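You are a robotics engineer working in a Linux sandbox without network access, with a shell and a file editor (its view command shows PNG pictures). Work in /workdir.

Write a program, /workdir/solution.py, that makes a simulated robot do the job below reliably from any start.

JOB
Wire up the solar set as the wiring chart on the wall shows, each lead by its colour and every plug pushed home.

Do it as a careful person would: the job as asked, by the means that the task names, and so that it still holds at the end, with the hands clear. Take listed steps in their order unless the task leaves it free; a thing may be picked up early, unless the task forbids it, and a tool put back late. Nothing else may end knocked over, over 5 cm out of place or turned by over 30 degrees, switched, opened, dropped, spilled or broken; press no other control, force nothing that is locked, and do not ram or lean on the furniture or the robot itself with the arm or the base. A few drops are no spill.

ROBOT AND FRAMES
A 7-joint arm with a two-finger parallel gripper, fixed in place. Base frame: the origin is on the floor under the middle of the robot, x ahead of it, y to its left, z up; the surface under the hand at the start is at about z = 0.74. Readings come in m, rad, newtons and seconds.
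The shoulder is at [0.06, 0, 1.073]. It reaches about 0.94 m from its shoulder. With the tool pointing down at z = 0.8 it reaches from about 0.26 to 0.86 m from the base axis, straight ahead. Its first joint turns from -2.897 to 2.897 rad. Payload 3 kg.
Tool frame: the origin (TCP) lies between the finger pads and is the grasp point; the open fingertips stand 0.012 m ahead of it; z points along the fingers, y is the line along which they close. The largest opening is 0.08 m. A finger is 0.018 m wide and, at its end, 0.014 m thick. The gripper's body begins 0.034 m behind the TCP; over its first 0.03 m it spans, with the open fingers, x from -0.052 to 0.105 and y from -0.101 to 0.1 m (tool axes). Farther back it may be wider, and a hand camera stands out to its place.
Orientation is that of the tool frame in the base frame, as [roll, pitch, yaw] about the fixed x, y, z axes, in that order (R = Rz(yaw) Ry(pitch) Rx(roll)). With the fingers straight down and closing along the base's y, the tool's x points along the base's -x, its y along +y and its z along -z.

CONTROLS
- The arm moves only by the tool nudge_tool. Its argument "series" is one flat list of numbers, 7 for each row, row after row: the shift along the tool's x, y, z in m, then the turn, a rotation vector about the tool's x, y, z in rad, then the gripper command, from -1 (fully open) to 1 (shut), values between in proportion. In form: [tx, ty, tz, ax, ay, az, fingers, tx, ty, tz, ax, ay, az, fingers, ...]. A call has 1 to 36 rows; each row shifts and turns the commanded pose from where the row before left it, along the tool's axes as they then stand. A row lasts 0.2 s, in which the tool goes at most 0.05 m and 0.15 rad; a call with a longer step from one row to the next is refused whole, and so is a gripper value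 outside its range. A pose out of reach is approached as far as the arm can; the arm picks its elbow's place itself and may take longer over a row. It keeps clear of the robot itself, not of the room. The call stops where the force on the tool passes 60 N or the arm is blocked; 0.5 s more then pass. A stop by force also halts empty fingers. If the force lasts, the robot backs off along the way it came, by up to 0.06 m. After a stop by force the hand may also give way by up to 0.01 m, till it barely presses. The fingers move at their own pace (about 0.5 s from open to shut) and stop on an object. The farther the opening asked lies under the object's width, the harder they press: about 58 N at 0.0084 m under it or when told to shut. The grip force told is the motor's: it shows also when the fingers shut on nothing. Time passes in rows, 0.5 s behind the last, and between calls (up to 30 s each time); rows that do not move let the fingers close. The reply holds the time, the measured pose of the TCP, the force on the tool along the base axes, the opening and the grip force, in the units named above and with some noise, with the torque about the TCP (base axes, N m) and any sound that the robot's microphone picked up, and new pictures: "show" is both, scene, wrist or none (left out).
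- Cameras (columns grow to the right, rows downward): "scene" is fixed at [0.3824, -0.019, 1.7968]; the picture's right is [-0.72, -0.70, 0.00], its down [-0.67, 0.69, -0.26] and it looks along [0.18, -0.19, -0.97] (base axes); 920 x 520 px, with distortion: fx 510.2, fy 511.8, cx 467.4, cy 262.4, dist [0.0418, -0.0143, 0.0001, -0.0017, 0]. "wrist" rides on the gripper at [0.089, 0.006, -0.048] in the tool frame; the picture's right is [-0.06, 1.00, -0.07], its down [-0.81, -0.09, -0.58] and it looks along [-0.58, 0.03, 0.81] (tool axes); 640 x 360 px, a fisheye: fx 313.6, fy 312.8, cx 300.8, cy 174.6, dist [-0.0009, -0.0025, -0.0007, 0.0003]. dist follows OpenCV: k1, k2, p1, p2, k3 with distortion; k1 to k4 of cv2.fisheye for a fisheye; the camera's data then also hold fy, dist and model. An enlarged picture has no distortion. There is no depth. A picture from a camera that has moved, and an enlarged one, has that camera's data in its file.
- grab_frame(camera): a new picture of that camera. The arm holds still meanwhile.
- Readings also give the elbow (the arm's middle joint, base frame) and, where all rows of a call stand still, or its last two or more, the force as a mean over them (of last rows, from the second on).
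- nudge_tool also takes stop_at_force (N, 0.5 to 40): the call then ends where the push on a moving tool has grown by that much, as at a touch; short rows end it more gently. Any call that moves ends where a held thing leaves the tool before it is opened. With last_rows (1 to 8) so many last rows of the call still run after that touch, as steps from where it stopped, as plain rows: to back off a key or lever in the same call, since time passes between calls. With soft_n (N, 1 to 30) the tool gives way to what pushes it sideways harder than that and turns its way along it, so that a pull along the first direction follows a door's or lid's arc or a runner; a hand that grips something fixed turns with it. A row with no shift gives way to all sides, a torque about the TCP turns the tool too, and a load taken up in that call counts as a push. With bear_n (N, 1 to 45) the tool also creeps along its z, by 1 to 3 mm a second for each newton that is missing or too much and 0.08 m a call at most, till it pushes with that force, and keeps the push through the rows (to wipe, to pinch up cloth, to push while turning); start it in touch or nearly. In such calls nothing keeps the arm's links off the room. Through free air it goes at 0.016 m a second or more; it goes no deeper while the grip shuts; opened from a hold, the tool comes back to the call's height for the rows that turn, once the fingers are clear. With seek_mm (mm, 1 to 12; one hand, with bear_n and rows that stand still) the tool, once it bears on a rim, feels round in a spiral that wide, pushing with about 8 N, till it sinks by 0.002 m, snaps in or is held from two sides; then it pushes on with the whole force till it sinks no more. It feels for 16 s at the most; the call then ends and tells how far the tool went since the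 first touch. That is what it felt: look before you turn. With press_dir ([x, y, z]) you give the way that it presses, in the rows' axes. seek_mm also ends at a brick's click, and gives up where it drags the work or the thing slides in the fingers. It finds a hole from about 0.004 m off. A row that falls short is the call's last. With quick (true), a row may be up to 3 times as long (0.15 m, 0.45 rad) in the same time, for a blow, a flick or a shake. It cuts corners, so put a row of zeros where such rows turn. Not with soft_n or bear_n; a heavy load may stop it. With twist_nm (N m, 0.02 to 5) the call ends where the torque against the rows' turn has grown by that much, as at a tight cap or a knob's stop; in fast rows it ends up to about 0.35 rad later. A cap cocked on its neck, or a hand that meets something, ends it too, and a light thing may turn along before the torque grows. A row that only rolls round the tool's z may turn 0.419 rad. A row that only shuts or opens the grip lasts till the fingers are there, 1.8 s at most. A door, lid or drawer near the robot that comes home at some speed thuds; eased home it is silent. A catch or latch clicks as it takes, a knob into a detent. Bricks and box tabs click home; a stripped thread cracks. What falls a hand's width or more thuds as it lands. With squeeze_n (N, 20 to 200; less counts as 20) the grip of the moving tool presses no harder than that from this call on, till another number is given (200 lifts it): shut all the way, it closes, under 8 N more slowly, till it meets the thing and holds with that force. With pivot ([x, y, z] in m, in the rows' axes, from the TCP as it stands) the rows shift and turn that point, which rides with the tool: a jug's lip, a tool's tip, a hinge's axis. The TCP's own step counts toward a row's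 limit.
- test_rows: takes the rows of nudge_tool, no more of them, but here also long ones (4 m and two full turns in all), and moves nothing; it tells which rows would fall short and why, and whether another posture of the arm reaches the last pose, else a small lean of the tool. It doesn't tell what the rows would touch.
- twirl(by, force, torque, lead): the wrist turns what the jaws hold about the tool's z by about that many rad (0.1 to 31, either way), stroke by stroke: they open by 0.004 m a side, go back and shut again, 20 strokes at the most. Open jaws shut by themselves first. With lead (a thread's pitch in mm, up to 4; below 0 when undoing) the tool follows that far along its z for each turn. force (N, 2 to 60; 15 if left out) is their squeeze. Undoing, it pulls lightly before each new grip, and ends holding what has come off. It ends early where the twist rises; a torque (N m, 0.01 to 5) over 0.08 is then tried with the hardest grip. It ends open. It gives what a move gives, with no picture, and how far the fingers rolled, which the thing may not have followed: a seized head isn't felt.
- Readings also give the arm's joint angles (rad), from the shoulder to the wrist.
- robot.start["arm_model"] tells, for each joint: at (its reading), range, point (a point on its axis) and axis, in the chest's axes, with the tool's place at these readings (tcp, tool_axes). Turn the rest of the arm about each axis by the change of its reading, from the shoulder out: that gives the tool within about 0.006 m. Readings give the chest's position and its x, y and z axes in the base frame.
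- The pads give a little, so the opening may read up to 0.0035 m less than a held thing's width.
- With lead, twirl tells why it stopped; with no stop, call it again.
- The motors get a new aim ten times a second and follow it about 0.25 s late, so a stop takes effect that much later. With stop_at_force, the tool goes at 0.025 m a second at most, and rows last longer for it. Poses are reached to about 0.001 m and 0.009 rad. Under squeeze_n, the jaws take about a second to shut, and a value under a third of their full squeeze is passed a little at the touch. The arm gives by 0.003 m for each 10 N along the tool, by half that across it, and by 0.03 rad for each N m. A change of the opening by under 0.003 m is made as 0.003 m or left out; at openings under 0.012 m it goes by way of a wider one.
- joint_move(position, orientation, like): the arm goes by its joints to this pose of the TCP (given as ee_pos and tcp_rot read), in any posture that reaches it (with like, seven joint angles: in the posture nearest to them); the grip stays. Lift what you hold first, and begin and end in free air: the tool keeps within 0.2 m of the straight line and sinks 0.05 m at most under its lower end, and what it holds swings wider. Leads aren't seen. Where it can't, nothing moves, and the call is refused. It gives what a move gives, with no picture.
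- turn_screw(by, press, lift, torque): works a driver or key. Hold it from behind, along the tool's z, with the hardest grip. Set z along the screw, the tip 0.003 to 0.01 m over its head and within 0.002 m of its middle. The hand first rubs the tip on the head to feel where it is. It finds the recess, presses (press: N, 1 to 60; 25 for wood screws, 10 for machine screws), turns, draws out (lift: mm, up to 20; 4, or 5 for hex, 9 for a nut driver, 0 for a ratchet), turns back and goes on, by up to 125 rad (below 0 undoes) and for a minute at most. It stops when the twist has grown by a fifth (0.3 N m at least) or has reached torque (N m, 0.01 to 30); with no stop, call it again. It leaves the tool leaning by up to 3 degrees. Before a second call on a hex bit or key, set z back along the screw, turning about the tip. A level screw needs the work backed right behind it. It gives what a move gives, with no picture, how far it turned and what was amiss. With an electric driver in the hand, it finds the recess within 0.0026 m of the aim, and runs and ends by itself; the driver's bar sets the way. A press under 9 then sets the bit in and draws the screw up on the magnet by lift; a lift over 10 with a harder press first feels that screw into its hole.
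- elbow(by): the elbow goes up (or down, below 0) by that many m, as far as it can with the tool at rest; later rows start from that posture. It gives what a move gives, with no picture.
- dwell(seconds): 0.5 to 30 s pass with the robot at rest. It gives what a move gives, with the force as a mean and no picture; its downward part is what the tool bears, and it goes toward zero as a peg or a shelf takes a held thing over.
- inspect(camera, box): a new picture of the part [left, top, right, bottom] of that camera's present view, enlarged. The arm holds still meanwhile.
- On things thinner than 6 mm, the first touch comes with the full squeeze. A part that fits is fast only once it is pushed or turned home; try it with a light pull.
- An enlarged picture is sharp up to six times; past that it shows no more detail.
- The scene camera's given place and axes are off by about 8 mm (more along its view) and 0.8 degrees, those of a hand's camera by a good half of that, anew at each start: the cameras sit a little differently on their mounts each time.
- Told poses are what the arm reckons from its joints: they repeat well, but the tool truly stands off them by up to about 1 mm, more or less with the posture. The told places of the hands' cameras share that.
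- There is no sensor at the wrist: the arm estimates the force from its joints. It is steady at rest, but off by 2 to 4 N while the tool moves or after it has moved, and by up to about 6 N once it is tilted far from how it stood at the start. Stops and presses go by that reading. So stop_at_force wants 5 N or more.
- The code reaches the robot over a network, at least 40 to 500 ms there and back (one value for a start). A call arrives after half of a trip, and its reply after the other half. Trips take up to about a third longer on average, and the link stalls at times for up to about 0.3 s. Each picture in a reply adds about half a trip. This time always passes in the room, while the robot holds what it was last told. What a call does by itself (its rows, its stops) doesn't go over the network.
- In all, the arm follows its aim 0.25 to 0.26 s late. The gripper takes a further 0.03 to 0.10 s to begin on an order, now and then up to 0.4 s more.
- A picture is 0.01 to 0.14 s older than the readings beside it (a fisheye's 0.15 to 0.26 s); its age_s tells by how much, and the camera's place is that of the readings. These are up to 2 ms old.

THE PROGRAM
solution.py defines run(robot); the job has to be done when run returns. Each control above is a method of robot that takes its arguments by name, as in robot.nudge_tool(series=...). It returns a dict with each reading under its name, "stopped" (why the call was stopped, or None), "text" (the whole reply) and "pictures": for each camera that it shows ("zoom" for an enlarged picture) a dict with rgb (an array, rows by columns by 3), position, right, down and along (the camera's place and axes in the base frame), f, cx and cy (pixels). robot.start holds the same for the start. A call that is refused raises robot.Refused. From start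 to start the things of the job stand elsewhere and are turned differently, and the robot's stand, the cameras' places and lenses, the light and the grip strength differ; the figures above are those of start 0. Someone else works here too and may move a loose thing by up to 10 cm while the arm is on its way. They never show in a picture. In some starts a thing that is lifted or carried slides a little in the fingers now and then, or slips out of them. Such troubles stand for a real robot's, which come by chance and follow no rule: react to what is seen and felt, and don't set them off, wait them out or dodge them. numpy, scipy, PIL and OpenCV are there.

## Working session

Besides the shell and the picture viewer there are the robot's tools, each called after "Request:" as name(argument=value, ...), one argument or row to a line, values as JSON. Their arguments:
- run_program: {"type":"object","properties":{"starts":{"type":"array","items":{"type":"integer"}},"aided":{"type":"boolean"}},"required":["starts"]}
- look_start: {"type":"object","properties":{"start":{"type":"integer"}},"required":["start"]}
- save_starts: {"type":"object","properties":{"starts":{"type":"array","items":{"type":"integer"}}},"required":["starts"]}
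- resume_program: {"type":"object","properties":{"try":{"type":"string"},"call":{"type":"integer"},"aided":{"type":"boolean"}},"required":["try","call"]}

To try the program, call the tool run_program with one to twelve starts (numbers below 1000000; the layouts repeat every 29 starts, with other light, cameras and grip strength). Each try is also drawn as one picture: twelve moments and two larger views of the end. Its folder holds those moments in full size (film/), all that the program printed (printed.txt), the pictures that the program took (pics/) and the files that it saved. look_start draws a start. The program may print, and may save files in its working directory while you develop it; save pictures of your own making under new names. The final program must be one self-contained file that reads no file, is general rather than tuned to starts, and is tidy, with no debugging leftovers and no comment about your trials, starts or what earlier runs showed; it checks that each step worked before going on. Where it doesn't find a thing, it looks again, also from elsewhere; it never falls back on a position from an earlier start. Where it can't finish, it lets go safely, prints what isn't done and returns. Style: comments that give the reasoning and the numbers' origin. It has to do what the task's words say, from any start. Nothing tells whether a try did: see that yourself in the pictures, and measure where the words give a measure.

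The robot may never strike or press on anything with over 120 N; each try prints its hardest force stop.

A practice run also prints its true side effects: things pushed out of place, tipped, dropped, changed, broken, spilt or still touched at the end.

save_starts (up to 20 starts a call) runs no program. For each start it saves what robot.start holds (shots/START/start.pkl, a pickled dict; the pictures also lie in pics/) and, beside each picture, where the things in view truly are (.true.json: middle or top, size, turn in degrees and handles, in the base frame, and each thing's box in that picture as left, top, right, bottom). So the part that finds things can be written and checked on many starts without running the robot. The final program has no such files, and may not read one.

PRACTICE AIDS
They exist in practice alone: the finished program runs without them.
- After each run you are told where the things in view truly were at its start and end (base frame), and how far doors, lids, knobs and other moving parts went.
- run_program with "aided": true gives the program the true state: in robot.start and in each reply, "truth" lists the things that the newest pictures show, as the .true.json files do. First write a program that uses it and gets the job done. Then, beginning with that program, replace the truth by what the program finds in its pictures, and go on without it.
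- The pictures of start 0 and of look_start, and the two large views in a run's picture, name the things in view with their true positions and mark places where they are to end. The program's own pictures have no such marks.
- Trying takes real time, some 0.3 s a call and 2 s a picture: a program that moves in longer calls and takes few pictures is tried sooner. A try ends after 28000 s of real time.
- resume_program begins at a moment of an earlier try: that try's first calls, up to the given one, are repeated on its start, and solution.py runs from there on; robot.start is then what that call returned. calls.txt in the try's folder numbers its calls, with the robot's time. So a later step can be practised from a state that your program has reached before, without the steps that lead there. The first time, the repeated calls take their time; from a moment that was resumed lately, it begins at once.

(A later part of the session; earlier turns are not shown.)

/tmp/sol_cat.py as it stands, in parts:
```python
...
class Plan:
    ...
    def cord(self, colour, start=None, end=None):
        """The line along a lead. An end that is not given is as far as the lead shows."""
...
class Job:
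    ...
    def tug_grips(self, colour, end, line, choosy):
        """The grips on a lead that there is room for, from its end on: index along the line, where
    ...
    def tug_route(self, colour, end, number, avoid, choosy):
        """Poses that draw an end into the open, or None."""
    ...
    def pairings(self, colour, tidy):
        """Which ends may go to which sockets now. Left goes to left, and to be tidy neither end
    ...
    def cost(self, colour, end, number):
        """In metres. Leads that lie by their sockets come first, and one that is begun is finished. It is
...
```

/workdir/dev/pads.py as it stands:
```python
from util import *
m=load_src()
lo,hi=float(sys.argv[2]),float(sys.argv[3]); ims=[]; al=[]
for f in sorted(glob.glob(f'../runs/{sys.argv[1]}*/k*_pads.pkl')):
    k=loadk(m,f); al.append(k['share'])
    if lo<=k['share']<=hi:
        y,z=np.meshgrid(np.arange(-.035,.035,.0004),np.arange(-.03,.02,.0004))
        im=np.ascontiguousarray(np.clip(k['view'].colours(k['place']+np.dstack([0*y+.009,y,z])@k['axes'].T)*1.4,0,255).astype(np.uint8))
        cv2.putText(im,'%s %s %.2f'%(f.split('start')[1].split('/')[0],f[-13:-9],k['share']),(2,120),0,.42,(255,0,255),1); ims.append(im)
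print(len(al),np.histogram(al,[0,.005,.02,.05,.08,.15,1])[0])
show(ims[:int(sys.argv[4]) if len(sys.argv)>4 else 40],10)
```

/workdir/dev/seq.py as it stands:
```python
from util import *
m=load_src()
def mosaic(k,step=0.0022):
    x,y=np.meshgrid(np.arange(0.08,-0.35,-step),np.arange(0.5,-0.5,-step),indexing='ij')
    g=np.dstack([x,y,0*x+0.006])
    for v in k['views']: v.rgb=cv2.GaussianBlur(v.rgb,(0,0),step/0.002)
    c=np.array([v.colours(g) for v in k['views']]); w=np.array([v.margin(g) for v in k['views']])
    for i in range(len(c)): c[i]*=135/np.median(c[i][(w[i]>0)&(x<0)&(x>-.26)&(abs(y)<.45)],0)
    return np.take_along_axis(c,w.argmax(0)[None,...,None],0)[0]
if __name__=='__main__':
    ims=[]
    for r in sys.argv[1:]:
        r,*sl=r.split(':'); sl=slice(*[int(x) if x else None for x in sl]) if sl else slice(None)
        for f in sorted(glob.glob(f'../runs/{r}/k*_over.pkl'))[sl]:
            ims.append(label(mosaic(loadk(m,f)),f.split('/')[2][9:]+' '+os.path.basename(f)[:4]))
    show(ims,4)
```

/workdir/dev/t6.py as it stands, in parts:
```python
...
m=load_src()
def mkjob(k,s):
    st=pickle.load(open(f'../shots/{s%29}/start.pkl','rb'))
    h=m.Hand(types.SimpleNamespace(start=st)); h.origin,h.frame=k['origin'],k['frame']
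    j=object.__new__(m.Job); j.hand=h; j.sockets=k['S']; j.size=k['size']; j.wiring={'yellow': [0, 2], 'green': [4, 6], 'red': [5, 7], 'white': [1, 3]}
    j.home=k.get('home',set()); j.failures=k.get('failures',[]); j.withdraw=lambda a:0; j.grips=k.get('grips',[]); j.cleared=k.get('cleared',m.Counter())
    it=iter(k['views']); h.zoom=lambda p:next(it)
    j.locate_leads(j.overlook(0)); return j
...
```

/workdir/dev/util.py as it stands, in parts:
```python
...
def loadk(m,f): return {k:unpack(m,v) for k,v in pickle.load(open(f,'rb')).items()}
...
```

Request:
run_program(
  starts=[145,153,162,163,170,171,172,173,146,149,157,166],
)

```text
start 145: the program ran to its end; ended at 934 s after 495 calls; force stops 0; side effects: none; picture: runs/024_start145/film.png
truly, at the start (base frame, m): yellow lead middle [0.426, 0.012, 0.742]; yellow plug middle [0.475, 0.199, 0.746], turned -97.0 degrees; yellow plug middle [0.581, -0.084, 0.746], turned -50.0 degrees; red lead middle [0.482, -0.334, 0.742]; red plug middle [0.512, -0.544, 0.746], turned -130.0 degrees; red plug middle [0.668, -0.255, 0.746], turned -113.0 degrees; white lead middle [0.544, -0.457, 0.742]; white plug middle [0.579, -0.343, 0.746], turned -75.0 degrees; white plug middle [0.636, -0.484, 0.746], turned -18.0 degrees; green lead middle [0.47, 0.001, 0.742]; green plug middle [0.529, -0.014, 0.746], turned -12.0 degrees; green plug middle [0.529, 0.12, 0.746], turned -40.0 degrees
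truly, at the end (base frame, m): yellow lead middle [0.488, 0.017, 0.752]; yellow plug middle [0.6, 0.176, 0.778], turned -84.0 degrees; yellow plug middle [0.63, -0.088, 0.778], turned -83.0 degrees; red lead middle [0.533, -0.368, 0.752]; red plug middle [0.674, -0.48, 0.778], turned -83.0 degrees; red plug middle [0.644, -0.216, 0.779], turned -84.0 degrees; white lead middle [0.54, -0.058, 0.763]; white plug middle [0.618, 0.022, 0.778], turned -84.0 degrees; white plug middle [0.635, -0.13, 0.778], turned -84.0 degrees; green lead middle [0.564, -0.251, 0.764]; green plug middle [0.658, -0.326, 0.778], turned -83.0 degrees; green plug middle [0.64, -0.173, 0.779], turned -84.0 degrees
All eight plugs are home.

start 153: the program ran to its end; ended at 936 s after 511 calls; force stops 0; side effects: none; picture: runs/024_start153/film.png
truly, at the start (base frame, m): yellow lead middle [0.422, 0.358, 0.739]; yellow plug middle [0.281, 0.571, 0.743], turned 10.0 degrees; yellow plug middle [0.606, 0.364, 0.743], turned -22.0 degrees; red lead middle [0.698, 0.128, 0.739]; red plug middle [0.896, 0.141, 0.743], turned -50.0 degrees; red plug middle [0.669, 0.287, 0.743], turned -56.0 degrees; white lead middle [0.734, 0.097, 0.741]; white plug middle [0.67, 0.209, 0.743], turned 11.0 degrees; white plug middle [0.84, 0.148, 0.743], turned -16.0 degrees; green lead middle [0.406, 0.466, 0.739]; green plug middle [0.532, 0.405, 0.743], turned -79.0 degrees; green plug middle [0.407, 0.609, 0.743], turned -35.0 degrees
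truly, at the end (base frame, m): yellow lead middle [0.446, 0.464, 0.75]; yellow plug middle [0.439, 0.652, 0.775], turned -45.0 degrees; yellow plug middle [0.626, 0.464, 0.776], turned -45.0 degrees; red lead middle [0.721, 0.191, 0.749]; red plug middle [0.904, 0.184, 0.775], turned -45.0 degrees; red plug middle [0.717, 0.372, 0.775], turned -45.0 degrees; white lead middle [0.537, 0.432, 0.761]; white plug middle [0.547, 0.541, 0.776], turned -45.0 degrees; white plug middle [0.656, 0.433, 0.775], turned -45.0 degrees; green lead middle [0.679, 0.286, 0.76]; green plug middle [0.794, 0.293, 0.775], turned -45.0 degrees; green plug middle [0.686, 0.402, 0.775], turned -45.0 degrees
All eight plugs are home.

start 162: the program ran to its end; ended at 1324 s after 753 calls; force stops 1, the hardest at 60 N; side effects: none; picture: runs/024_start162/film.png
truly, at the start (base frame, m): 
truly, at the end (base frame, m): yellow lead middle [0.348, 0.426, 0.756]; yellow plug middle [0.332, 0.619, 0.782], turned -45.0 degrees; yellow plug middle [0.518, 0.429, 0.782], turned -43.0 degrees; red lead middle [0.605, 0.16, 0.756]; red plug middle [0.794, 0.148, 0.782], turned -45.0 degrees; red plug middle [0.608, 0.338, 0.782], turned -46.0 degrees; white lead middle [0.452, 0.379, 0.77]; white plug middle [0.44, 0.507, 0.782], turned -43.0 degrees; white plug middle [0.548, 0.398, 0.781], turned -42.0 degrees; green lead middle [0.57, 0.253, 0.766]; green plug middle [0.685, 0.258, 0.782], turned -45.0 degrees; green plug middle [0.577, 0.368, 0.782], turned -46.0 degrees
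All eight plugs are home.

start 163: the program ran to its end; ended at 1395 s after 843 calls; force stops 0; side effects: none; picture: runs/024_start163/film.png
truly, at the start (base frame, m): yellow lead middle [0.636, 0.387, 0.744]; yellow plug middle [0.5, 0.447, 0.748], turned -42.0 degrees; yellow plug middle [0.815, 0.356, 0.748], turned 8.0 degrees; red lead middle [0.586, 0.034, 0.74]; red plug middle [0.755, -0.043, 0.748], turned -43.0 degrees; red plug middle [0.549, 0.286, 0.748], turned -16.0 degrees; white lead middle [0.569, 0.196, 0.745]; white plug middle [0.64, 0.315, 0.748], turned -74.0 degrees; white plug middle [0.655, 0.131, 0.748], turned -88.0 degrees; green lead middle [0.396, 0.351, 0.745]; green plug middle [0.499, 0.295, 0.748], turned -59.0 degrees; green plug middle [0.435, 0.482, 0.748], turned -56.0 degrees
truly, at the end (base frame, m): yellow lead middle [0.432, 0.409, 0.755]; yellow plug middle [0.429, 0.559, 0.78], turned -46.0 degrees; yellow plug middle [0.611, 0.365, 0.78], turned -46.0 degrees; red lead middle [0.703, 0.085, 0.756]; red plug middle [0.882, 0.08, 0.78], turned -46.0 degrees; red plug middle [0.699, 0.273, 0.78], turned -46.0 degrees; white lead middle [0.539, 0.321, 0.766]; white plug middle [0.534, 0.446, 0.78], turned -47.0 degrees; white plug middle [0.64, 0.334, 0.781], turned -46.0 degrees; green lead middle [0.668, 0.181, 0.776]; green plug middle [0.775, 0.192, 0.78], turned -46.0 degrees; green plug middle [0.669, 0.304, 0.781], turned -47.0 degrees
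All eight plugs are home.

start 170: the program ran to its end; ended at 1141 s after 644 calls; force stops 0; side effects: none; picture: runs/024_start170/film.png
truly, at the start (base frame, m): yellow lead middle [0.264, 0.585, 0.741]; yellow plug middle [0.025, 0.733, 0.745], turned 51.0 degrees; yellow plug middle [0.529, 0.58, 0.745], turned -42.0 degrees; red lead middle [0.537, 0.111, 0.741]; red plug middle [0.744, 0.11, 0.745], turned -29.0 degrees; red plug middle [0.429, 0.31, 0.745], turned -36.0 degrees; white lead middle [0.539, 0.133, 0.741]; white plug middle [0.519, 0.234, 0.745], turned -51.0 degrees; white plug middle [0.665, 0.158, 0.745], turned -29.0 degrees; green lead middle [0.277, 0.319, 0.741]; green plug middle [0.413, 0.317, 0.745], turned -49.0 degrees; green plug middle [0.266, 0.423, 0.745], turned -69.0 degrees
truly, at the end (base frame, m): yellow lead middle [0.257, 0.466, 0.754]; yellow plug middle [0.264, 0.645, 0.78], turned -42.0 degrees; yellow plug middle [0.46, 0.472, 0.779], turned -41.0 degrees; red lead middle [0.58, 0.202, 0.754]; red plug middle [0.759, 0.209, 0.78], turned -42.0 degrees; red plug middle [0.564, 0.382, 0.779], turned -43.0 degrees; white lead middle [0.377, 0.43, 0.766]; white plug middle [0.381, 0.543, 0.78], turned -42.0 degrees; white plug middle [0.495, 0.442, 0.78], turned -42.0 degrees; green lead middle [0.527, 0.297, 0.762]; green plug middle [0.643, 0.311, 0.78], turned -41.0 degrees; green plug middle [0.529, 0.412, 0.779], turned -42.0 degrees
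All eight plugs are home.

start 171: the program ran to its end; ended at 849 s after 486 calls; force stops 0; side effects: none; picture: runs/024_start171/film.png
truly, at the start (base frame, m): yellow lead middle [0.445, 0.004, 0.734]; yellow plug middle [0.536, 0.167, 0.738], turned -85.0 degrees; yellow plug middle [0.606, -0.135, 0.738], turned -96.0 degrees; red lead middle [0.453, -0.359, 0.735]; red plug middle [0.557, -0.504, 0.738], turned -77.0 degrees; red plug middle [0.59, -0.186, 0.738], turned -63.0 degrees; white lead middle [0.404, -0.379, 0.735]; white plug middle [0.503, -0.309, 0.739], turned -97.0 degrees; white plug middle [0.479, -0.449, 0.739], turned -83.0 degrees; green lead middle [0.459, 0.014, 0.734]; green plug middle [0.553, -0.064, 0.738], turned -100.0 degrees; green plug middle [0.545, 0.096, 0.738], turned -82.0 degrees
truly, at the end (base frame, m): yellow lead middle [0.497, 0.017, 0.746]; yellow plug middle [0.619, 0.166, 0.773], turned -88.0 degrees; yellow plug middle [0.629, -0.095, 0.774], turned -88.0 degrees; red lead middle [0.513, -0.348, 0.747]; red plug middle [0.643, -0.494, 0.773], turned -88.0 degrees; red plug middle [0.634, -0.234, 0.773], turned -89.0 degrees; white lead middle [0.542, -0.071, 0.758]; white plug middle [0.626, 0.011, 0.773], turned -88.0 degrees; white plug middle [0.631, -0.141, 0.773], turned -87.0 degrees; green lead middle [0.548, -0.266, 0.757]; green plug middle [0.638, -0.338, 0.773], turned -90.0 degrees; green plug middle [0.633, -0.187, 0.774], turned -88.0 degrees
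All eight plugs are home.

start 172: the program ran to its end; ended at 1027 s after 513 calls; force stops 0; side effects: none; picture: runs/024_start172/film.png
truly, at the start (base frame, m): yellow lead middle [0.266, 0.352, 0.753]; yellow plug middle [0.138, 0.528, 0.756], turned -7.0 degrees; yellow plug middle [0.444, 0.426, 0.756], turned -11.0 degrees; red lead middle [0.521, 0.048, 0.748]; red plug middle [0.709, -0.024, 0.756], turned -64.0 degrees; red plug middle [0.559, 0.237, 0.756], turned -46.0 degrees; white lead middle [0.499, 0.222, 0.753]; white plug middle [0.536, 0.34, 0.756], turned -66.0 degrees; white plug middle [0.613, 0.172, 0.756], turned -66.0 degrees; green lead middle [0.331, 0.355, 0.754]; green plug middle [0.405, 0.234, 0.756], turned -118.0 degrees; green plug middle [0.413, 0.434, 0.756], turned -104.0 degrees
truly, at the end (base frame, m): yellow lead middle [0.309, 0.407, 0.764]; yellow plug middle [0.302, 0.599, 0.789], turned -45.0 degrees; yellow plug middle [0.487, 0.41, 0.788], turned -46.0 degrees; red lead middle [0.572, 0.146, 0.764]; red plug middle [0.764, 0.127, 0.789], turned -45.0 degrees; red plug middle [0.579, 0.316, 0.789], turned -45.0 degrees; white lead middle [0.412, 0.359, 0.786]; white plug middle [0.411, 0.487, 0.79], turned -44.0 degrees; white plug middle [0.516, 0.377, 0.79], turned -46.0 degrees; green lead middle [0.541, 0.232, 0.776]; green plug middle [0.656, 0.238, 0.789], turned -45.0 degrees; green plug middle [0.548, 0.348, 0.789], turned -46.0 degrees
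All eight plugs are home.

start 173: the program ran to its end; ended at 955 s after 504 calls; force stops 0; side effects: none; picture: runs/024_start173/film.png
truly, at the start (base frame, m): yellow lead middle [0.322, 0.414, 0.74]; yellow plug middle [0.304, 0.601, 0.744], turned -61.0 degrees; yellow plug middle [0.526, 0.362, 0.744], turned -50.0 degrees; red lead middle [0.699, 0.252, 0.742]; red plug middle [0.848, 0.121, 0.744], turned -59.0 degrees; red plug middle [0.803, 0.43, 0.744], turned -81.0 degrees; white lead middle [0.632, 0.189, 0.74]; white plug middle [0.692, 0.309, 0.744], turned -80.0 degrees; white plug middle [0.721, 0.118, 0.744], turned -70.0 degrees; green lead middle [0.372, 0.411, 0.74]; green plug middle [0.494, 0.438, 0.744], turned -25.0 degrees; green plug middle [0.298, 0.532, 0.744], turned -4.0 degrees; camping bowl middle [0.172, 0.738, 0.761], turned 11.0 degrees; camping cup middle [0.076, 0.697, 0.775], turned -50.0 degrees; camping cup middle [0.018, 0.621, 0.775], turned -5.0 degrees
truly, at the end (base frame, m): yellow lead middle [0.373, 0.446, 0.75]; yellow plug middle [0.366, 0.634, 0.774], turned -45.0 degrees; yellow plug middle [0.554, 0.442, 0.775], turned -45.0 degrees; red lead middle [0.63, 0.182, 0.752]; red plug middle [0.833, 0.167, 0.774], turned -44.0 degrees; red plug middle [0.642, 0.357, 0.774], turned -45.0 degrees; white lead middle [0.471, 0.405, 0.762]; white plug middle [0.474, 0.523, 0.775], turned -45.0 degrees; white plug middle [0.584, 0.414, 0.775], turned -44.0 degrees; green lead middle [0.607, 0.271, 0.763]; green plug middle [0.723, 0.277, 0.774], turned -45.0 degrees; green plug middle [0.612, 0.386, 0.775], turned -47.0 degrees
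All eight plugs are home.

start 146: the program ran to its end; ended at 1095 s after 715 calls; force stops 0; side effects: none; picture: runs/024_start146/film.png
truly, at the start (base frame, m): yellow lead middle [0.025, 0.398, 0.745]; yellow plug middle [-0.16, 0.474, 0.75], turned 0.0 degrees; yellow plug middle [0.173, 0.543, 0.75], turned 32.0 degrees; red lead middle [0.387, 0.449, 0.746]; red plug middle [0.552, 0.568, 0.75], turned -1.0 degrees; red plug middle [0.227, 0.576, 0.75], turned -2.0 degrees; white lead middle [0.373, 0.408, 0.748]; white plug middle [0.291, 0.515, 0.75], turned 1.0 degrees; white plug middle [0.485, 0.464, 0.75], turned -18.0 degrees; green lead middle [-0.001, 0.472, 0.746]; green plug middle [0.125, 0.493, 0.75], turned -25.0 degrees; green plug middle [-0.08, 0.597, 0.75], turned -1.0 degrees
truly, at the end (base frame, m): yellow lead middle [0.018, 0.484, 0.757]; yellow plug middle [-0.115, 0.612, 0.784], turned 1.0 degrees; yellow plug middle [0.147, 0.618, 0.784], turned 2.0 degrees; red lead middle [0.41, 0.495, 0.757]; red plug middle [0.545, 0.627, 0.784], turned 1.0 degrees; red plug middle [0.283, 0.621, 0.784], turned 1.0 degrees; white lead middle [0.144, 0.537, 0.773]; white plug middle [0.041, 0.616, 0.784], turned 4.0 degrees; white plug middle [0.193, 0.62, 0.784], turned 4.0 degrees; green lead middle [0.316, 0.534, 0.769]; green plug middle [0.39, 0.623, 0.784], turned 1.0 degrees; green plug middle [0.237, 0.62, 0.784], turned 1.0 degrees
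All eight plugs are home.

start 149: the program ran to its end; ended at 662 s after 422 calls; force stops 0; side effects: none; picture: runs/024_start149/film.png
truly, at the start (base frame, m): yellow lead middle [0.409, -0.024, 0.72]; yellow plug middle [0.49, 0.154, 0.752], turned -79.0 degrees; yellow plug middle [0.551, -0.158, 0.752], turned -80.0 degrees; red lead middle [0.498, -0.465, 0.739]; red plug middle [0.62, -0.569, 0.752], turned -48.0 degrees; red plug middle [0.596, -0.268, 0.752], turned -55.0 degrees; white lead middle [0.446, -0.304, 0.743]; white plug middle [0.481, -0.211, 0.752], turned -87.0 degrees; white plug middle [0.561, -0.366, 0.752], turned -91.0 degrees; green lead middle [0.589, -0.004, 0.748]; green plug middle [0.684, -0.089, 0.751], turned -77.0 degrees; green plug middle [0.634, 0.13, 0.751], turned -59.0 degrees
truly, at the end (base frame, m): yellow lead middle [0.552, 0.038, 0.76]; yellow plug middle [0.664, 0.171, 0.785], turned -84.0 degrees; yellow plug middle [0.692, -0.092, 0.785], turned -83.0 degrees; red lead middle [0.597, -0.357, 0.76]; red plug middle [0.737, -0.486, 0.785], turned -83.0 degrees; red plug middle [0.707, -0.223, 0.785], turned -84.0 degrees; white lead middle [0.609, -0.076, 0.774]; white plug middle [0.682, 0.016, 0.785], turned -84.0 degrees; white plug middle [0.698, -0.136, 0.785], turned -83.0 degrees; green lead middle [0.651, -0.14, 0.764]; green plug middle [0.732, -0.266, 0.758], turned -100.0 degrees; green plug middle [0.672, 0.012, 0.751], turned -41.0 degrees
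Not done: no plug is home in the controller's FAN, the fan.

start 157: the program ran to its end; ended at 1013 s after 615 calls; force stops 0; side effects: none; picture: runs/024_start157/film.png
truly, at the start (base frame, m): yellow lead middle [0.484, 0.078, 0.733]; yellow plug middle [0.586, 0.241, 0.737], turned -107.0 degrees; yellow plug middle [0.609, -0.074, 0.737], turned -79.0 degrees; red lead middle [0.443, -0.353, 0.721]; red plug middle [0.613, -0.547, 0.737], turned -113.0 degrees; red plug middle [0.463, -0.142, 0.738], turned -65.0 degrees; white lead middle [0.503, -0.425, 0.733]; white plug middle [0.521, -0.293, 0.737], turned -56.0 degrees; white plug middle [0.621, -0.491, 0.737], turned -69.0 degrees; green lead middle [0.511, 0.019, 0.733]; green plug middle [0.583, -0.049, 0.737], turned -71.0 degrees; green plug middle [0.607, 0.107, 0.737], turned -81.0 degrees
truly, at the end (base frame, m): yellow lead middle [0.556, 0.001, 0.743]; yellow plug middle [0.677, 0.149, 0.768], turned -87.0 degrees; yellow plug middle [0.689, -0.119, 0.768], turned -87.0 degrees; red lead middle [0.58, -0.37, 0.743]; red plug middle [0.71, -0.51, 0.768], turned -87.0 degrees; red plug middle [0.694, -0.242, 0.767], turned -89.0 degrees; white lead middle [0.6, -0.086, 0.754]; white plug middle [0.681, -0.006, 0.768], turned -88.0 degrees; white plug middle [0.69, -0.16, 0.768], turned -86.0 degrees; green lead middle [0.613, -0.284, 0.752]; green plug middle [0.7, -0.356, 0.768], turned -87.0 degrees; green plug middle [0.693, -0.201, 0.769], turned -87.0 degrees
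All eight plugs are home.

start 166: the program ran to its end; ended at 1030 s after 614 calls; force stops 0; side effects: none; picture: runs/024_start166/film.png
truly, at the start (base frame, m): yellow lead middle [0.291, 0.378, 0.738]; yellow plug middle [0.286, 0.613, 0.742], turned -43.0 degrees; yellow plug middle [0.454, 0.265, 0.742], turned -26.0 degrees; red lead middle [0.611, 0.077, 0.738]; red plug middle [0.822, -0.013, 0.742], turned -82.0 degrees; red plug middle [0.64, 0.241, 0.742], turned -72.0 degrees; white lead middle [0.626, 0.05, 0.74]; white plug middle [0.543, 0.149, 0.742], turned -16.0 degrees; white plug middle [0.74, 0.099, 0.742], turned -3.0 degrees; green lead middle [0.381, 0.365, 0.739]; green plug middle [0.453, 0.448, 0.742], turned 12.0 degrees; green plug middle [0.331, 0.447, 0.742], turned -31.0 degrees
truly, at the end (base frame, m): yellow lead middle [0.361, 0.395, 0.748]; yellow plug middle [0.382, 0.575, 0.773], turned -51.0 degrees; yellow plug middle [0.551, 0.366, 0.773], turned -49.0 degrees; red lead middle [0.616, 0.092, 0.747]; red plug middle [0.801, 0.065, 0.773], turned -50.0 degrees; red plug middle [0.629, 0.271, 0.772], turned -50.0 degrees; white lead middle [0.46, 0.342, 0.76]; white plug middle [0.479, 0.454, 0.773], turned -51.0 degrees; white plug middle [0.577, 0.334, 0.773], turned -50.0 degrees; green lead middle [0.587, 0.195, 0.758]; green plug middle [0.702, 0.184, 0.773], turned -51.0 degrees; green plug middle [0.603, 0.303, 0.774], turned -50.0 degrees
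All eight plugs are home.
```

```bash
cd /workdir/dev; python3 summ.py 024; python3 pads.py 024 0.01 1 40
```

```text
145 t=932 YWYWGRGR [1, -2, 0, 2, -1, 0, -1, 0] 
       y2'16 Ty1 y0'16 r7'23 Tr9 r5'19 Cg1 Cw1 g6'25 Tg1 g4'20 w1'23 Tw9 w3'18
146 t=1094 YWYWGRGR [0, 4, 2, 4, 0, 2, 0, 1] 
       r7'14 Cw1 r5'19 Cg1 y2'15 Ty5~~~<k27  cannot follow the way> Ty3~~~<k28  cannot follow the way> Ty9~~~<k29  cannot follow the way> Ty1h~~~<k30  cannot follow the way> Ty0h(OOR)(OOR)(OOR)(OOR)(OOR)(OOR)(OOR)(OOR)(OOR)(OOR)(OOR)(OOR)(OOR)(OOR)(OOR)(OOR) y0'11 Cw1 Cg1 w1'14(OOR) w3'19 g6~~~<k54  cannot follow the way> Tg1 g6'14 Tg0h Tg9 Tg1h g4'13
149 t=662 YWYW.R.R [1, 1, 1, 5, 1, 0] 
       y0~~~'15 Cg3 y2'13 r5'16 Tr13 r7'18 w1'14 Tw9(STOP k35)<k35 s now the measured one> Tw11 w3'13 Tg39B<k46  along as the tool got>
153 t=935 YWYWGRGR [0, -1, 0, 0, 2, 1, 1, 1] 
       r7'18 r5'19 y0'18 Cg1 y2'17 Cw1h Cg1 g6'18 Tg1 g4'22 w1(OOR)[AS a pose is out of reach]<k43 e plug did not go home>(OOR) w1'17 Tw9 w3'18
157 t=1013 YWYWGRGR [0, 1, 0, 3, -1, 1, 0, -1] 
       r7'17 r5'16 Ty1h<k19 came down on something> Ty1h<k21 came down on something> Ty25 y0'18 Ty5 y2'18 Tw5 Tw3 Cg1 w1'17 Tw7 w3'18 g6(OOR)<k51 a pose is out of reach>(OOR) Tg5 g6'15 Tg13 Tg1h g4'17
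162 t=1323 YWYWGRGR [-1, 3, 0, 4, 0, 0, 0, 0] 
       Tw1 r7'15 Cw1 Tr3 r5'12 Ty1 Cg1 Ty5 Ty5 Ty3 Ty3 y2'14 Ty23 y0'15 Tg13 Cg1 Cw1 w1!45<k53 e plug did not go home> w1'8 Tw7(STOP k61) w3'14 g6'16 Tg0h(STOP k71) Tg11 g4'14
163 t=1394 YWYWGRGR [0, -1, 1, 1, -1, 0, 0, 0] 
       r7'30 Tr1h r5'23 y0'24 Ty11 Ty7 Ty11(OOR) Ty13 Ty9 Ty11 Ty11 Ty1(OOR)(OOR)(OOR)(OOR)(OOR)(OOR)(OOR)(OOR)(OOR)(OOR)(OOR)(OOR) Ty1 Cg43 y2'21 Tw9 w1'24 Tw9 w3'21 Tg1h g6'23 Tg29 Tg37 Tg33 Tg1h g4'22
166 t=1029 YWYWGRGR [1, 3, 1, 3, 0, 1, -1, 0] 
       Tg11(STOP k11)(STOP k11) Tg5 Cg1 y2'23 Ty21(STOP k21) y0'14 Tr1 r5'24 Tr11 r7'22 Tw1h Cg1 Cw1 w1'19 Tw1h w3'23 g6'27 Tg11 g4'37
170 t=1140 YWYWGRGR [1, 3, 2, 4, 1, 0, 1, 0] 
       Tr11 r5'16 Tr21 r7'11 Cw7(STOP k38) Cw7 g6'8 g4'7 Ty13 Ty7 y2'14 Ty7 y0'13 w1'10 Tw7 w3'8
171 t=848 YWYWGRGR [0, 4, 2, 5, 0, 1, 1, 0] 
       y0'7 Cg1 y2'11 r7'10 r5'8 Cw1 Cg1 w1'13 Tw9 Tw1h w3'6 g6~'6 Tg9 g4'7
172 t=1024 YWYWGRGR [1, 5, 2, 7, 1, 2, 0, 2] 
       r5'9 Tr7(STOP k15) r7'7 y0'15 Ty3 y2'10(OOR) Cw7 w1'22 Tw9(STOP k37)(STOP k37) w3'7 g6'8(OOR)(OOR)(OOR) Tg1h<k49  along as the tool got>(CAUGHT k49) Tg5 g4'7
173 t=954 YWYWGRGR [0, 0, 2, 3, 0, 0, 0, 1] 
       Tw5(STOP k11)(STOP k11) y0'15 y2'12 Tr9 r7'11 Tr9 Tr1 r5'11 Cw1 g6'14 Tg9 g4'14 w1'12 Tw7(STOP k51) w3'12
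220 [219   1   0   0   0   0]Traceback (most recent call last):
  File "/workdir/dev/pads.py", line 11, in <module>
    show(ims[:int(sys.argv[4]) if len(sys.argv)>4 else 40],10)
    ~~~~^^^^^^^^^^^^^^^^^^^^^^^^^^^^^^^^^^^^^^^^^^^^^^^^^^^^^^
  File "/workdir/dev/util.py", line 28, in show
    cv2.imwrite(f,np.clip(tile(ims,cols),0,255).astype(np.uint8)[:,:,::-1],[1,90])
                          ~~~~^^^^^^^^^^
  File "/workdir/dev/util.py", line 23, in tile
    h=max(i.shape[0] for i in ims); w=max(i.shape[1] for i in ims)
ValueError: max() iterable argument is empty
```

```bash
cd /workdir/dev; sed -n '/== k41 /,$p' ../runs/024_start149/trace.txt | grep -v '^$'| cut -c1-230; echo; grep -B4 -A2 -E "^move: stopped.*force" ../runs/024_start162/trace.txt | cut -c1-330; grep "push stuck" ../runs/024_start162/trace.txt | cut -c1-300;  python3 seq.py 024_start149:0:12
```

```text
    push snap 16 [-1.3  0.1  0.9] -9.7:0/0 -8.6:2/1 -6.8:4/0 -6.2:8/0 -5.3:12/1 -4.7:15/1 -2.7:16/1 -1.3:16/0

== k71 t=1177 YWYW.RGR out [-1, 2, 0, 3, 0, 0, 0] g(-90,75,43,0.12)
tug green end [-0.09   0.075] index 0h spot [-0.09   0.075] goal [-0.11  0.  ] [19. 19. 28. 16.] avoid []
move: stopped in row 1: the force on the tool passed its limit at 60 N (the readings are from after the stop); the commanded pose is now the measured one [] [0.735, 0.611, 0.138, 2.096, 2.014, 0.059, -2.274]
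  tug grip [-0.0945  0.0749  0.0214] 0.0115 37.9
  tug end 0.0115 36.4
    push stuck 45 [-0.2 -0.2  0.7] -10.3:0/2 -8.7:0/2 -6.5:1/3 -5.4:2/2 -4.7:7/3 -4.7:8/2 -4.4:12/2 -4.1:16/1 -3.2:20/0 -2.7:24/0 -2.1:28/1 -0.5:29/1 -0.3:34/1 -0.2:39/0 -0.2:45/1 -0.2:45/0 -0.2:45/0
```

View /workdir/tmp/m.jpg

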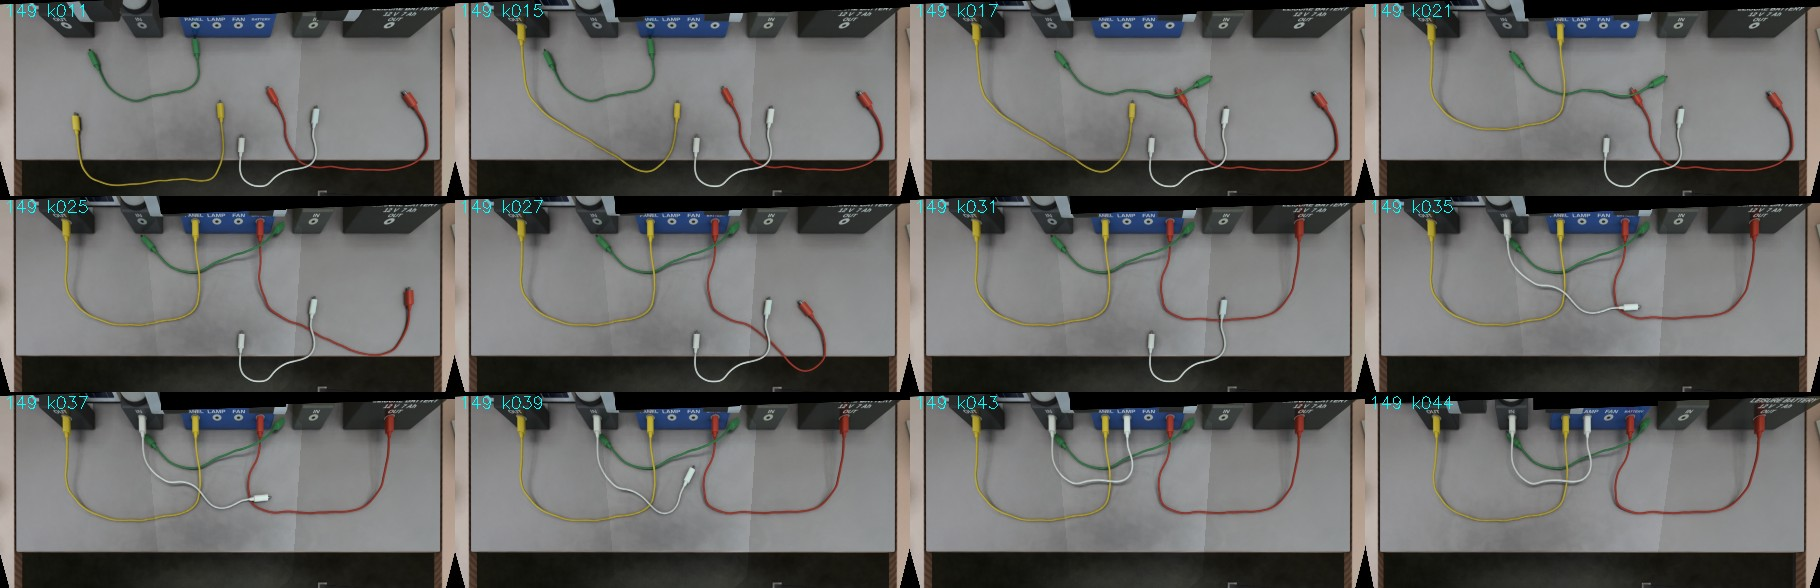

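```bash
cd /workdir/dev; grep -E "^(==|tug|  SETB)" ../runs/024_start149/trace.txt | cut -c1-200 | sed -n '2,5p;8,9p;16,30p'; python3 - <<'E'
from t6 import *
for n in (31,43):
    j=mkjob(loadk(m,f'../runs/024_start149/k{n:03d}_over.pkl'),149)
    print([(c,n,round(j.cost(c,e,n),2)) for c in m.COLOURS for e,n in j.pairings(c,True)])
    a,b=j.ends['green']
    line=j.plan.cord('green',b.place,a.place); print(len(line),[(g[0],round(g[2]/m.DEG),round(g[3]/m.DEG)) for g in j.tug_grips('green',b,line,True)][:20])
    print(j.tug_route('green',b,6,[],True) is not None, j.tug_route('green',a,4,[],True) is not None)
E
```

```text
== k15 t=133 Y....... out [0] y(-163,12,-2,0.06) g(-49,294,26,0.15) g(-23,70,7,0.07) r(-129,-98,27,0.09) r(-139,-400,34,0.13) w(-238,-30,-4,0.07) w(-175,-191,-8,0.11)
tug green end [-0.024  0.07 ] index 3 spot [-0.039  0.069] goal [-0.11 -0.13] [ 11.  11.  28. -81.] avoid [2, 5, 7, 1]
== k17 t=183 Y....... out [1] y(-163,12,-3,0.07) g(-49,167,38,0.08) g(-97,-144,-61,0.08) r(-132,-95,30,0.16) r(-139,-400,34,0.13) w(-238,-29,-4,0.07) w(-175,-191,-8,0.11)
== k21 t=242 Y.Y..... out [1, 1] g(-50,167,38,0.08) g(-97,-144,-61,0.08) r(-132,-95,30,0.16) r(-139,-400,34,0.14) w(-238,-29,-4,0.07) w(-175,-192,-8,0.11)
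== k27 t=343 Y.Y..R.. out [1, 1, 1] g(-23,175,42,0.09) g(13,-115,-43,0.05) r(-167,-270,37,0.13) w(-238,-29,-4,0.07) w(-164,-186,-8,0.09)
== k31 t=403 Y.Y..R.R out [1, 1, 1, 0] g(-23,175,42,0.10) g(13,-115,-43,0.05) w(-238,-29,-3,0.07) w(-164,-187,-7,0.10)
== k43 t=602 YWYW.R.R out [0, 2, 1, 5, 1, 0] g(-23,174,42,0.12) g(13,-115,-43,0.05)
== k44 t=607 YWYW.R.R out [1, 4, 1, 5, 1, 0] g(-23,174,41,0.18) g(16,-118,-33,0.05)
== k45 t=611 YWYW.R.R out [1, 0, 1, 5, 1, 0] g(-23,174,43,0.08) g(12,-111,-51,0.08)
== k46 t=611 YWYW.R.R out [1, 0, 1, 5, 1, 0] g(-23,174,43,0.08) g(12,-111,-51,0.08)
tug green end [ 0.011 -0.111] index 39B spot [-0.082  0.057] goal [-0.215  0.12 ] [-41. -41.  10.  -4.] avoid []
  SETBACK stopped in row 3: the force on the tool changed by as much as was asked; the commanded pose now lies on the row's line, as far along as the tool got [-0.0936  0.0652  0.0776] [ 5.06   -0.645
== k48 t=651 YWYW.R.R out [1, 2, 2, 5, 1, -1] g(-25,170,41,0.12) g(13,-115,-36,0.04)
== k49 t=656 YWYW.R.R out [0, 3, 1, 3, 0, -1] g(-23,172,41,0.17) g(15,-117,-25,0.04)
== k50 t=662 YWYW.R.R out [1, 1, 1, 5, 1, 0] g(-24,172,43,0.08) g(11,-111,-44,0.07)
== k51 t=662 YWYW.R.R out [1, 1, 1, 5, 1, 0] g(-24,172,43,0.08) g(11,-111,-44,0.07)

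== k0 t=0 Y.Y..R.R out [1, 1, 1, 0] g(-23,175,42,0.10) g(13,-115,-43,0.05) w(-238,-29,-3,0.07) w(-164,-187,-7,0.10)
[('green', 4, np.float64(0.55)), ('green', 6, np.float64(0.41)), ('white', 1, np.float64(0.5))]
69 []
False False

== k0 t=0 YWYW.R.R out [0, 2, 1, 5, 1, 0] g(-23,174,42,0.12) g(13,-115,-43,0.05)
[('green', 4, np.float64(0.55)), ('green', 6, np.float64(0.41))]
69 []
False False
```

```bash
cd /workdir/dev; sed -n '/== k27 /,/== k33 /p' ../runs/024_start146/trace.txt | grep -v '^$' | sed 's/(1 is at the shoulder)//; s/another posture of the arm reaches the last pose/OTHER/; s/out of reach, approached as far as the arm can/OOR/' | cut -c1-200 | sed -n '1,12p;44,62p'; grep -A14 "Ty1xx\|index 1 spot" ../runs/024_start163/trace.txt | sed 's/(1 is at the shoulder)//; s/another posture of the arm reaches the last pose/OTHER/; s/out of reach, approached as far as the arm can/OOR/' | cut -c1-200 | head -9;  sed -n '/== k45 /,/== k52 /p' ../runs/024_start172/trace.txt | grep -v '^$' | sed 's/(1 is at the shoulder)//; s/another posture of the arm reaches the last pose/OTHER/; s/out of reach, approached as far as the arm can/OOR/' | cut -c1-200 | grep -v test_rows
```

```text
== k27 t=316 ..Y..R.R out [2, 1, 1] y(-153,378,0,0.13) g(-31,295,-24,0.14) g(-120,128,-27,0.16) w(-115,-128,-8,0.08) w(-152,-269,2,0.10)
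tug yellow end [-0.154  0.379] index 5 spot [-0.179  0.379] goal [-0.2   0.34] [ 28.  28.  10. -28.] avoid []
test_rows: would fall short: row 7 (row 7: the arm would meet the robot's body; short by 0.01 m and 0.0 rad; OTHER) [1.211, -0.284, 0.01, 2.108, -0.091, 1.562, -0.365]
swing 0
test_rows: would fall short: row 7 (row 7: the arm would meet the robot's body; short by 0.02 m and 0.0 rad; OTHER) [1.784, -0.445, 0.007, 2.438, 0.061, 0.984, -0.33]
swing 1
joint_move refused
test_rows: would fall short: row 7 (row 7: the arm would meet the robot's body; short by 0.02 m and 0.0 rad; OTHER) [1.784, -0.447, 0.009, 2.44, 0.061, 0.984, -0.328]
swing -1
test_rows: would fall short: row 7 (row 7: the arm would meet the robot's body; short by 0.021 m and 0.0 rad; OTHER) [2.44, -0.539, -0.578, 2.431, -0.297, 1.012, -0.047]
  SETBACK the arm cannot follow the way [-0.1993  0.2638  0.3805] [ 1.309   0.3696 -0.4   ] 0.0241
== k28 t=332 ..Y..R.R out [2, 2, 1] y(-152,378,0,0.14) g(-31,295,-24,0.15) g(-120,128,-26,0.16) w(-115,-128,-9,0.08) w(-152,-269,2,0.10)
  SETBACK the arm cannot follow the way [-0.1998  0.2636  0.3795] [-0.2369  2.7063  1.4   ] 0.0241
== k31 t=382 ..Y..R.R out [1, 1, 0] y(-152,379,1,0.13) g(-31,296,-24,0.14) g(-120,128,-27,0.16) w(-114,-128,-8,0.08) w(-152,-268,2,0.10)
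tug yellow end [-0.152  0.379] index 0h spot [-0.152  0.379] goal [-0.17  0.33] [ 26.  26.  28. -26.] avoid []
  tug grip [-0.1554  0.3766  0.0214] 0.0119 59.1
  tug end 0.0119 59.0
test_rows: would fall short: row 1, 2 (row 1: the arm would meet the robot's body; short by 0.019 m and 0.0 rad; OTHER) [1.909, 0.616, 0.216, 2.506, 0.695, -0.532, -0.234]
test_rows: would fall short: row 1, 2 (row 1: the arm would meet the robot's body; short by 0.019 m and 0.0 rad; OTHER) [1.909, 0.616, 0.216, 2.506, 0.695, -0.532, -0.234]
test_rows: would fall short: row 1, 2 (row 1: the arm would meet the robot's body; short by 0.019 m and 0.0 rad; OTHER) [1.909, 0.616, 0.216, 2.506, 0.695, -0.532, -0.234]
test_rows: would fall short: row 1, 2 (row 1: the arm would meet the robot's body; short by 0.035 m and 0.0 rad; OTHER) [1.909, 0.616, 0.216, 2.506, 0.695, -0.532, -0.234]
test_rows: would fall short: row 1, 2 (row 1: the arm would meet the robot's body; short by 0.106 m and 0.314 rad; OTHER) [1.909, 0.616, 0.216, 2.506, 0.695, -0.532, -0.234]
test_rows: would fall short: row 1, 2 (row 1: the arm would meet the robot's body; short by 0.082 m and 0.244 rad; OTHER) [1.909, 0.616, 0.216, 2.506, 0.695, -0.532, -0.234]
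move: None ["OOR: row 3 (row 3: the arm would meet the robot's body; short by 0.035 m and 0.0 rad)"] [2.005, 0.335, 0.216, 2.684, 0.878, -0.44, -0.298]
move: None ["OOR: row 2 (row 2: the arm would meet the robot's body; short by 0.023 m and 0.0 rad)"] [1.693, 0.234, 0.595, 2.599, 1.421, -0.421, -0.838]
test_rows: would fall short: row 2 (row 2: joint 5, 6 at its end ; short by 0.006 m and 0.0 rad; OTHER) [1.693, 0.234, 0.595, 2.599, 1.421, -0.421, -0.838]
test_rows: would fall short: row 2 (row 2: the arm would meet the robot's body; short by 0.133 m and 0.279 rad; OTHER) [1.693, 0.234, 0.595, 2.599, 1.421, -0.421, -0.838]
test_rows: would fall short: row 2 (row 2: joint 6 at its end ; short by 0.087 m and 0.192 rad; OTHER) [1.693, 0.234, 0.595, 2.599, 1.421, -0.421, -0.838]
test_rows: would fall short: row 1, 2 (row 1: the arm would meet the robot's body; short by 0.06 m and 0.0 rad; OTHER) [1.693, 0.234, 0.595, 2.599, 1.421, -0.421, -0.838]
test_rows: would fall short: row 1, 2 (row 1: the arm would meet the robot's body; short by 0.06 m and 0.349 rad; no clear posture reaches the last pose from here; it does with the tool turned by [-0.
test_rows: would fall short: row 2 (row 2: joint 5, 6 at its end ; short by 0.134 m and 0.0 rad; OTHER) [1.693, 0.234, 0.595, 2.599, 1.421, -0.421, -0.838]
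tug yellow end [-0.066  0.167] index 1 spot [-0.062  0.163] goal [-0.125  0.06 ] [127. -53.  28. 100.] avoid []
  tug grip [-0.065   0.1676  0.0164] 0.0118 29.6
  tug end 0.0118 29.2
test_rows: would fall short: row 1, 2 (row 1: joint 5, 6 at its end ; short by 0.045 m and 0.017 rad; OTHER) [0.12, 0.918, 0.213, 1.642, -2.531, -0.56, 1.288]
test_rows: would fall short: row 1, 2 (row 1: joint 5, 6 at its end ; short by 0.045 m and 0.017 rad; OTHER) [0.12, 0.918, 0.213, 1.642, -2.531, -0.56, 1.288]
test_rows: would fall short: row 1, 2 (row 1: joint 5, 6 at its end ; short by 0.045 m and 0.017 rad; OTHER) [0.12, 0.918, 0.213, 1.642, -2.531, -0.56, 1.288]
test_rows: would fall short: row 2 (row 2: joint 5, 6 at its end ; short by 0.165 m and 0.0 rad; OTHER) [0.12, 0.918, 0.213, 1.642, -2.531, -0.56, 1.288]
test_rows: would fall short: row 2 (row 2: joint 5, 6 at its end ; short by 0.102 m and 0.017 rad; OTHER) [0.12, 0.918, 0.213, 1.642, -2.531, -0.56, 1.288]
test_rows: would fall short: row 1, 2 (row 1: joint 5, 6 at its end ; short by 0.067 m and 0.209 rad; OTHER) [0.12, 0.918, 0.213, 1.642, -2.531, -0.56, 1.288]
```

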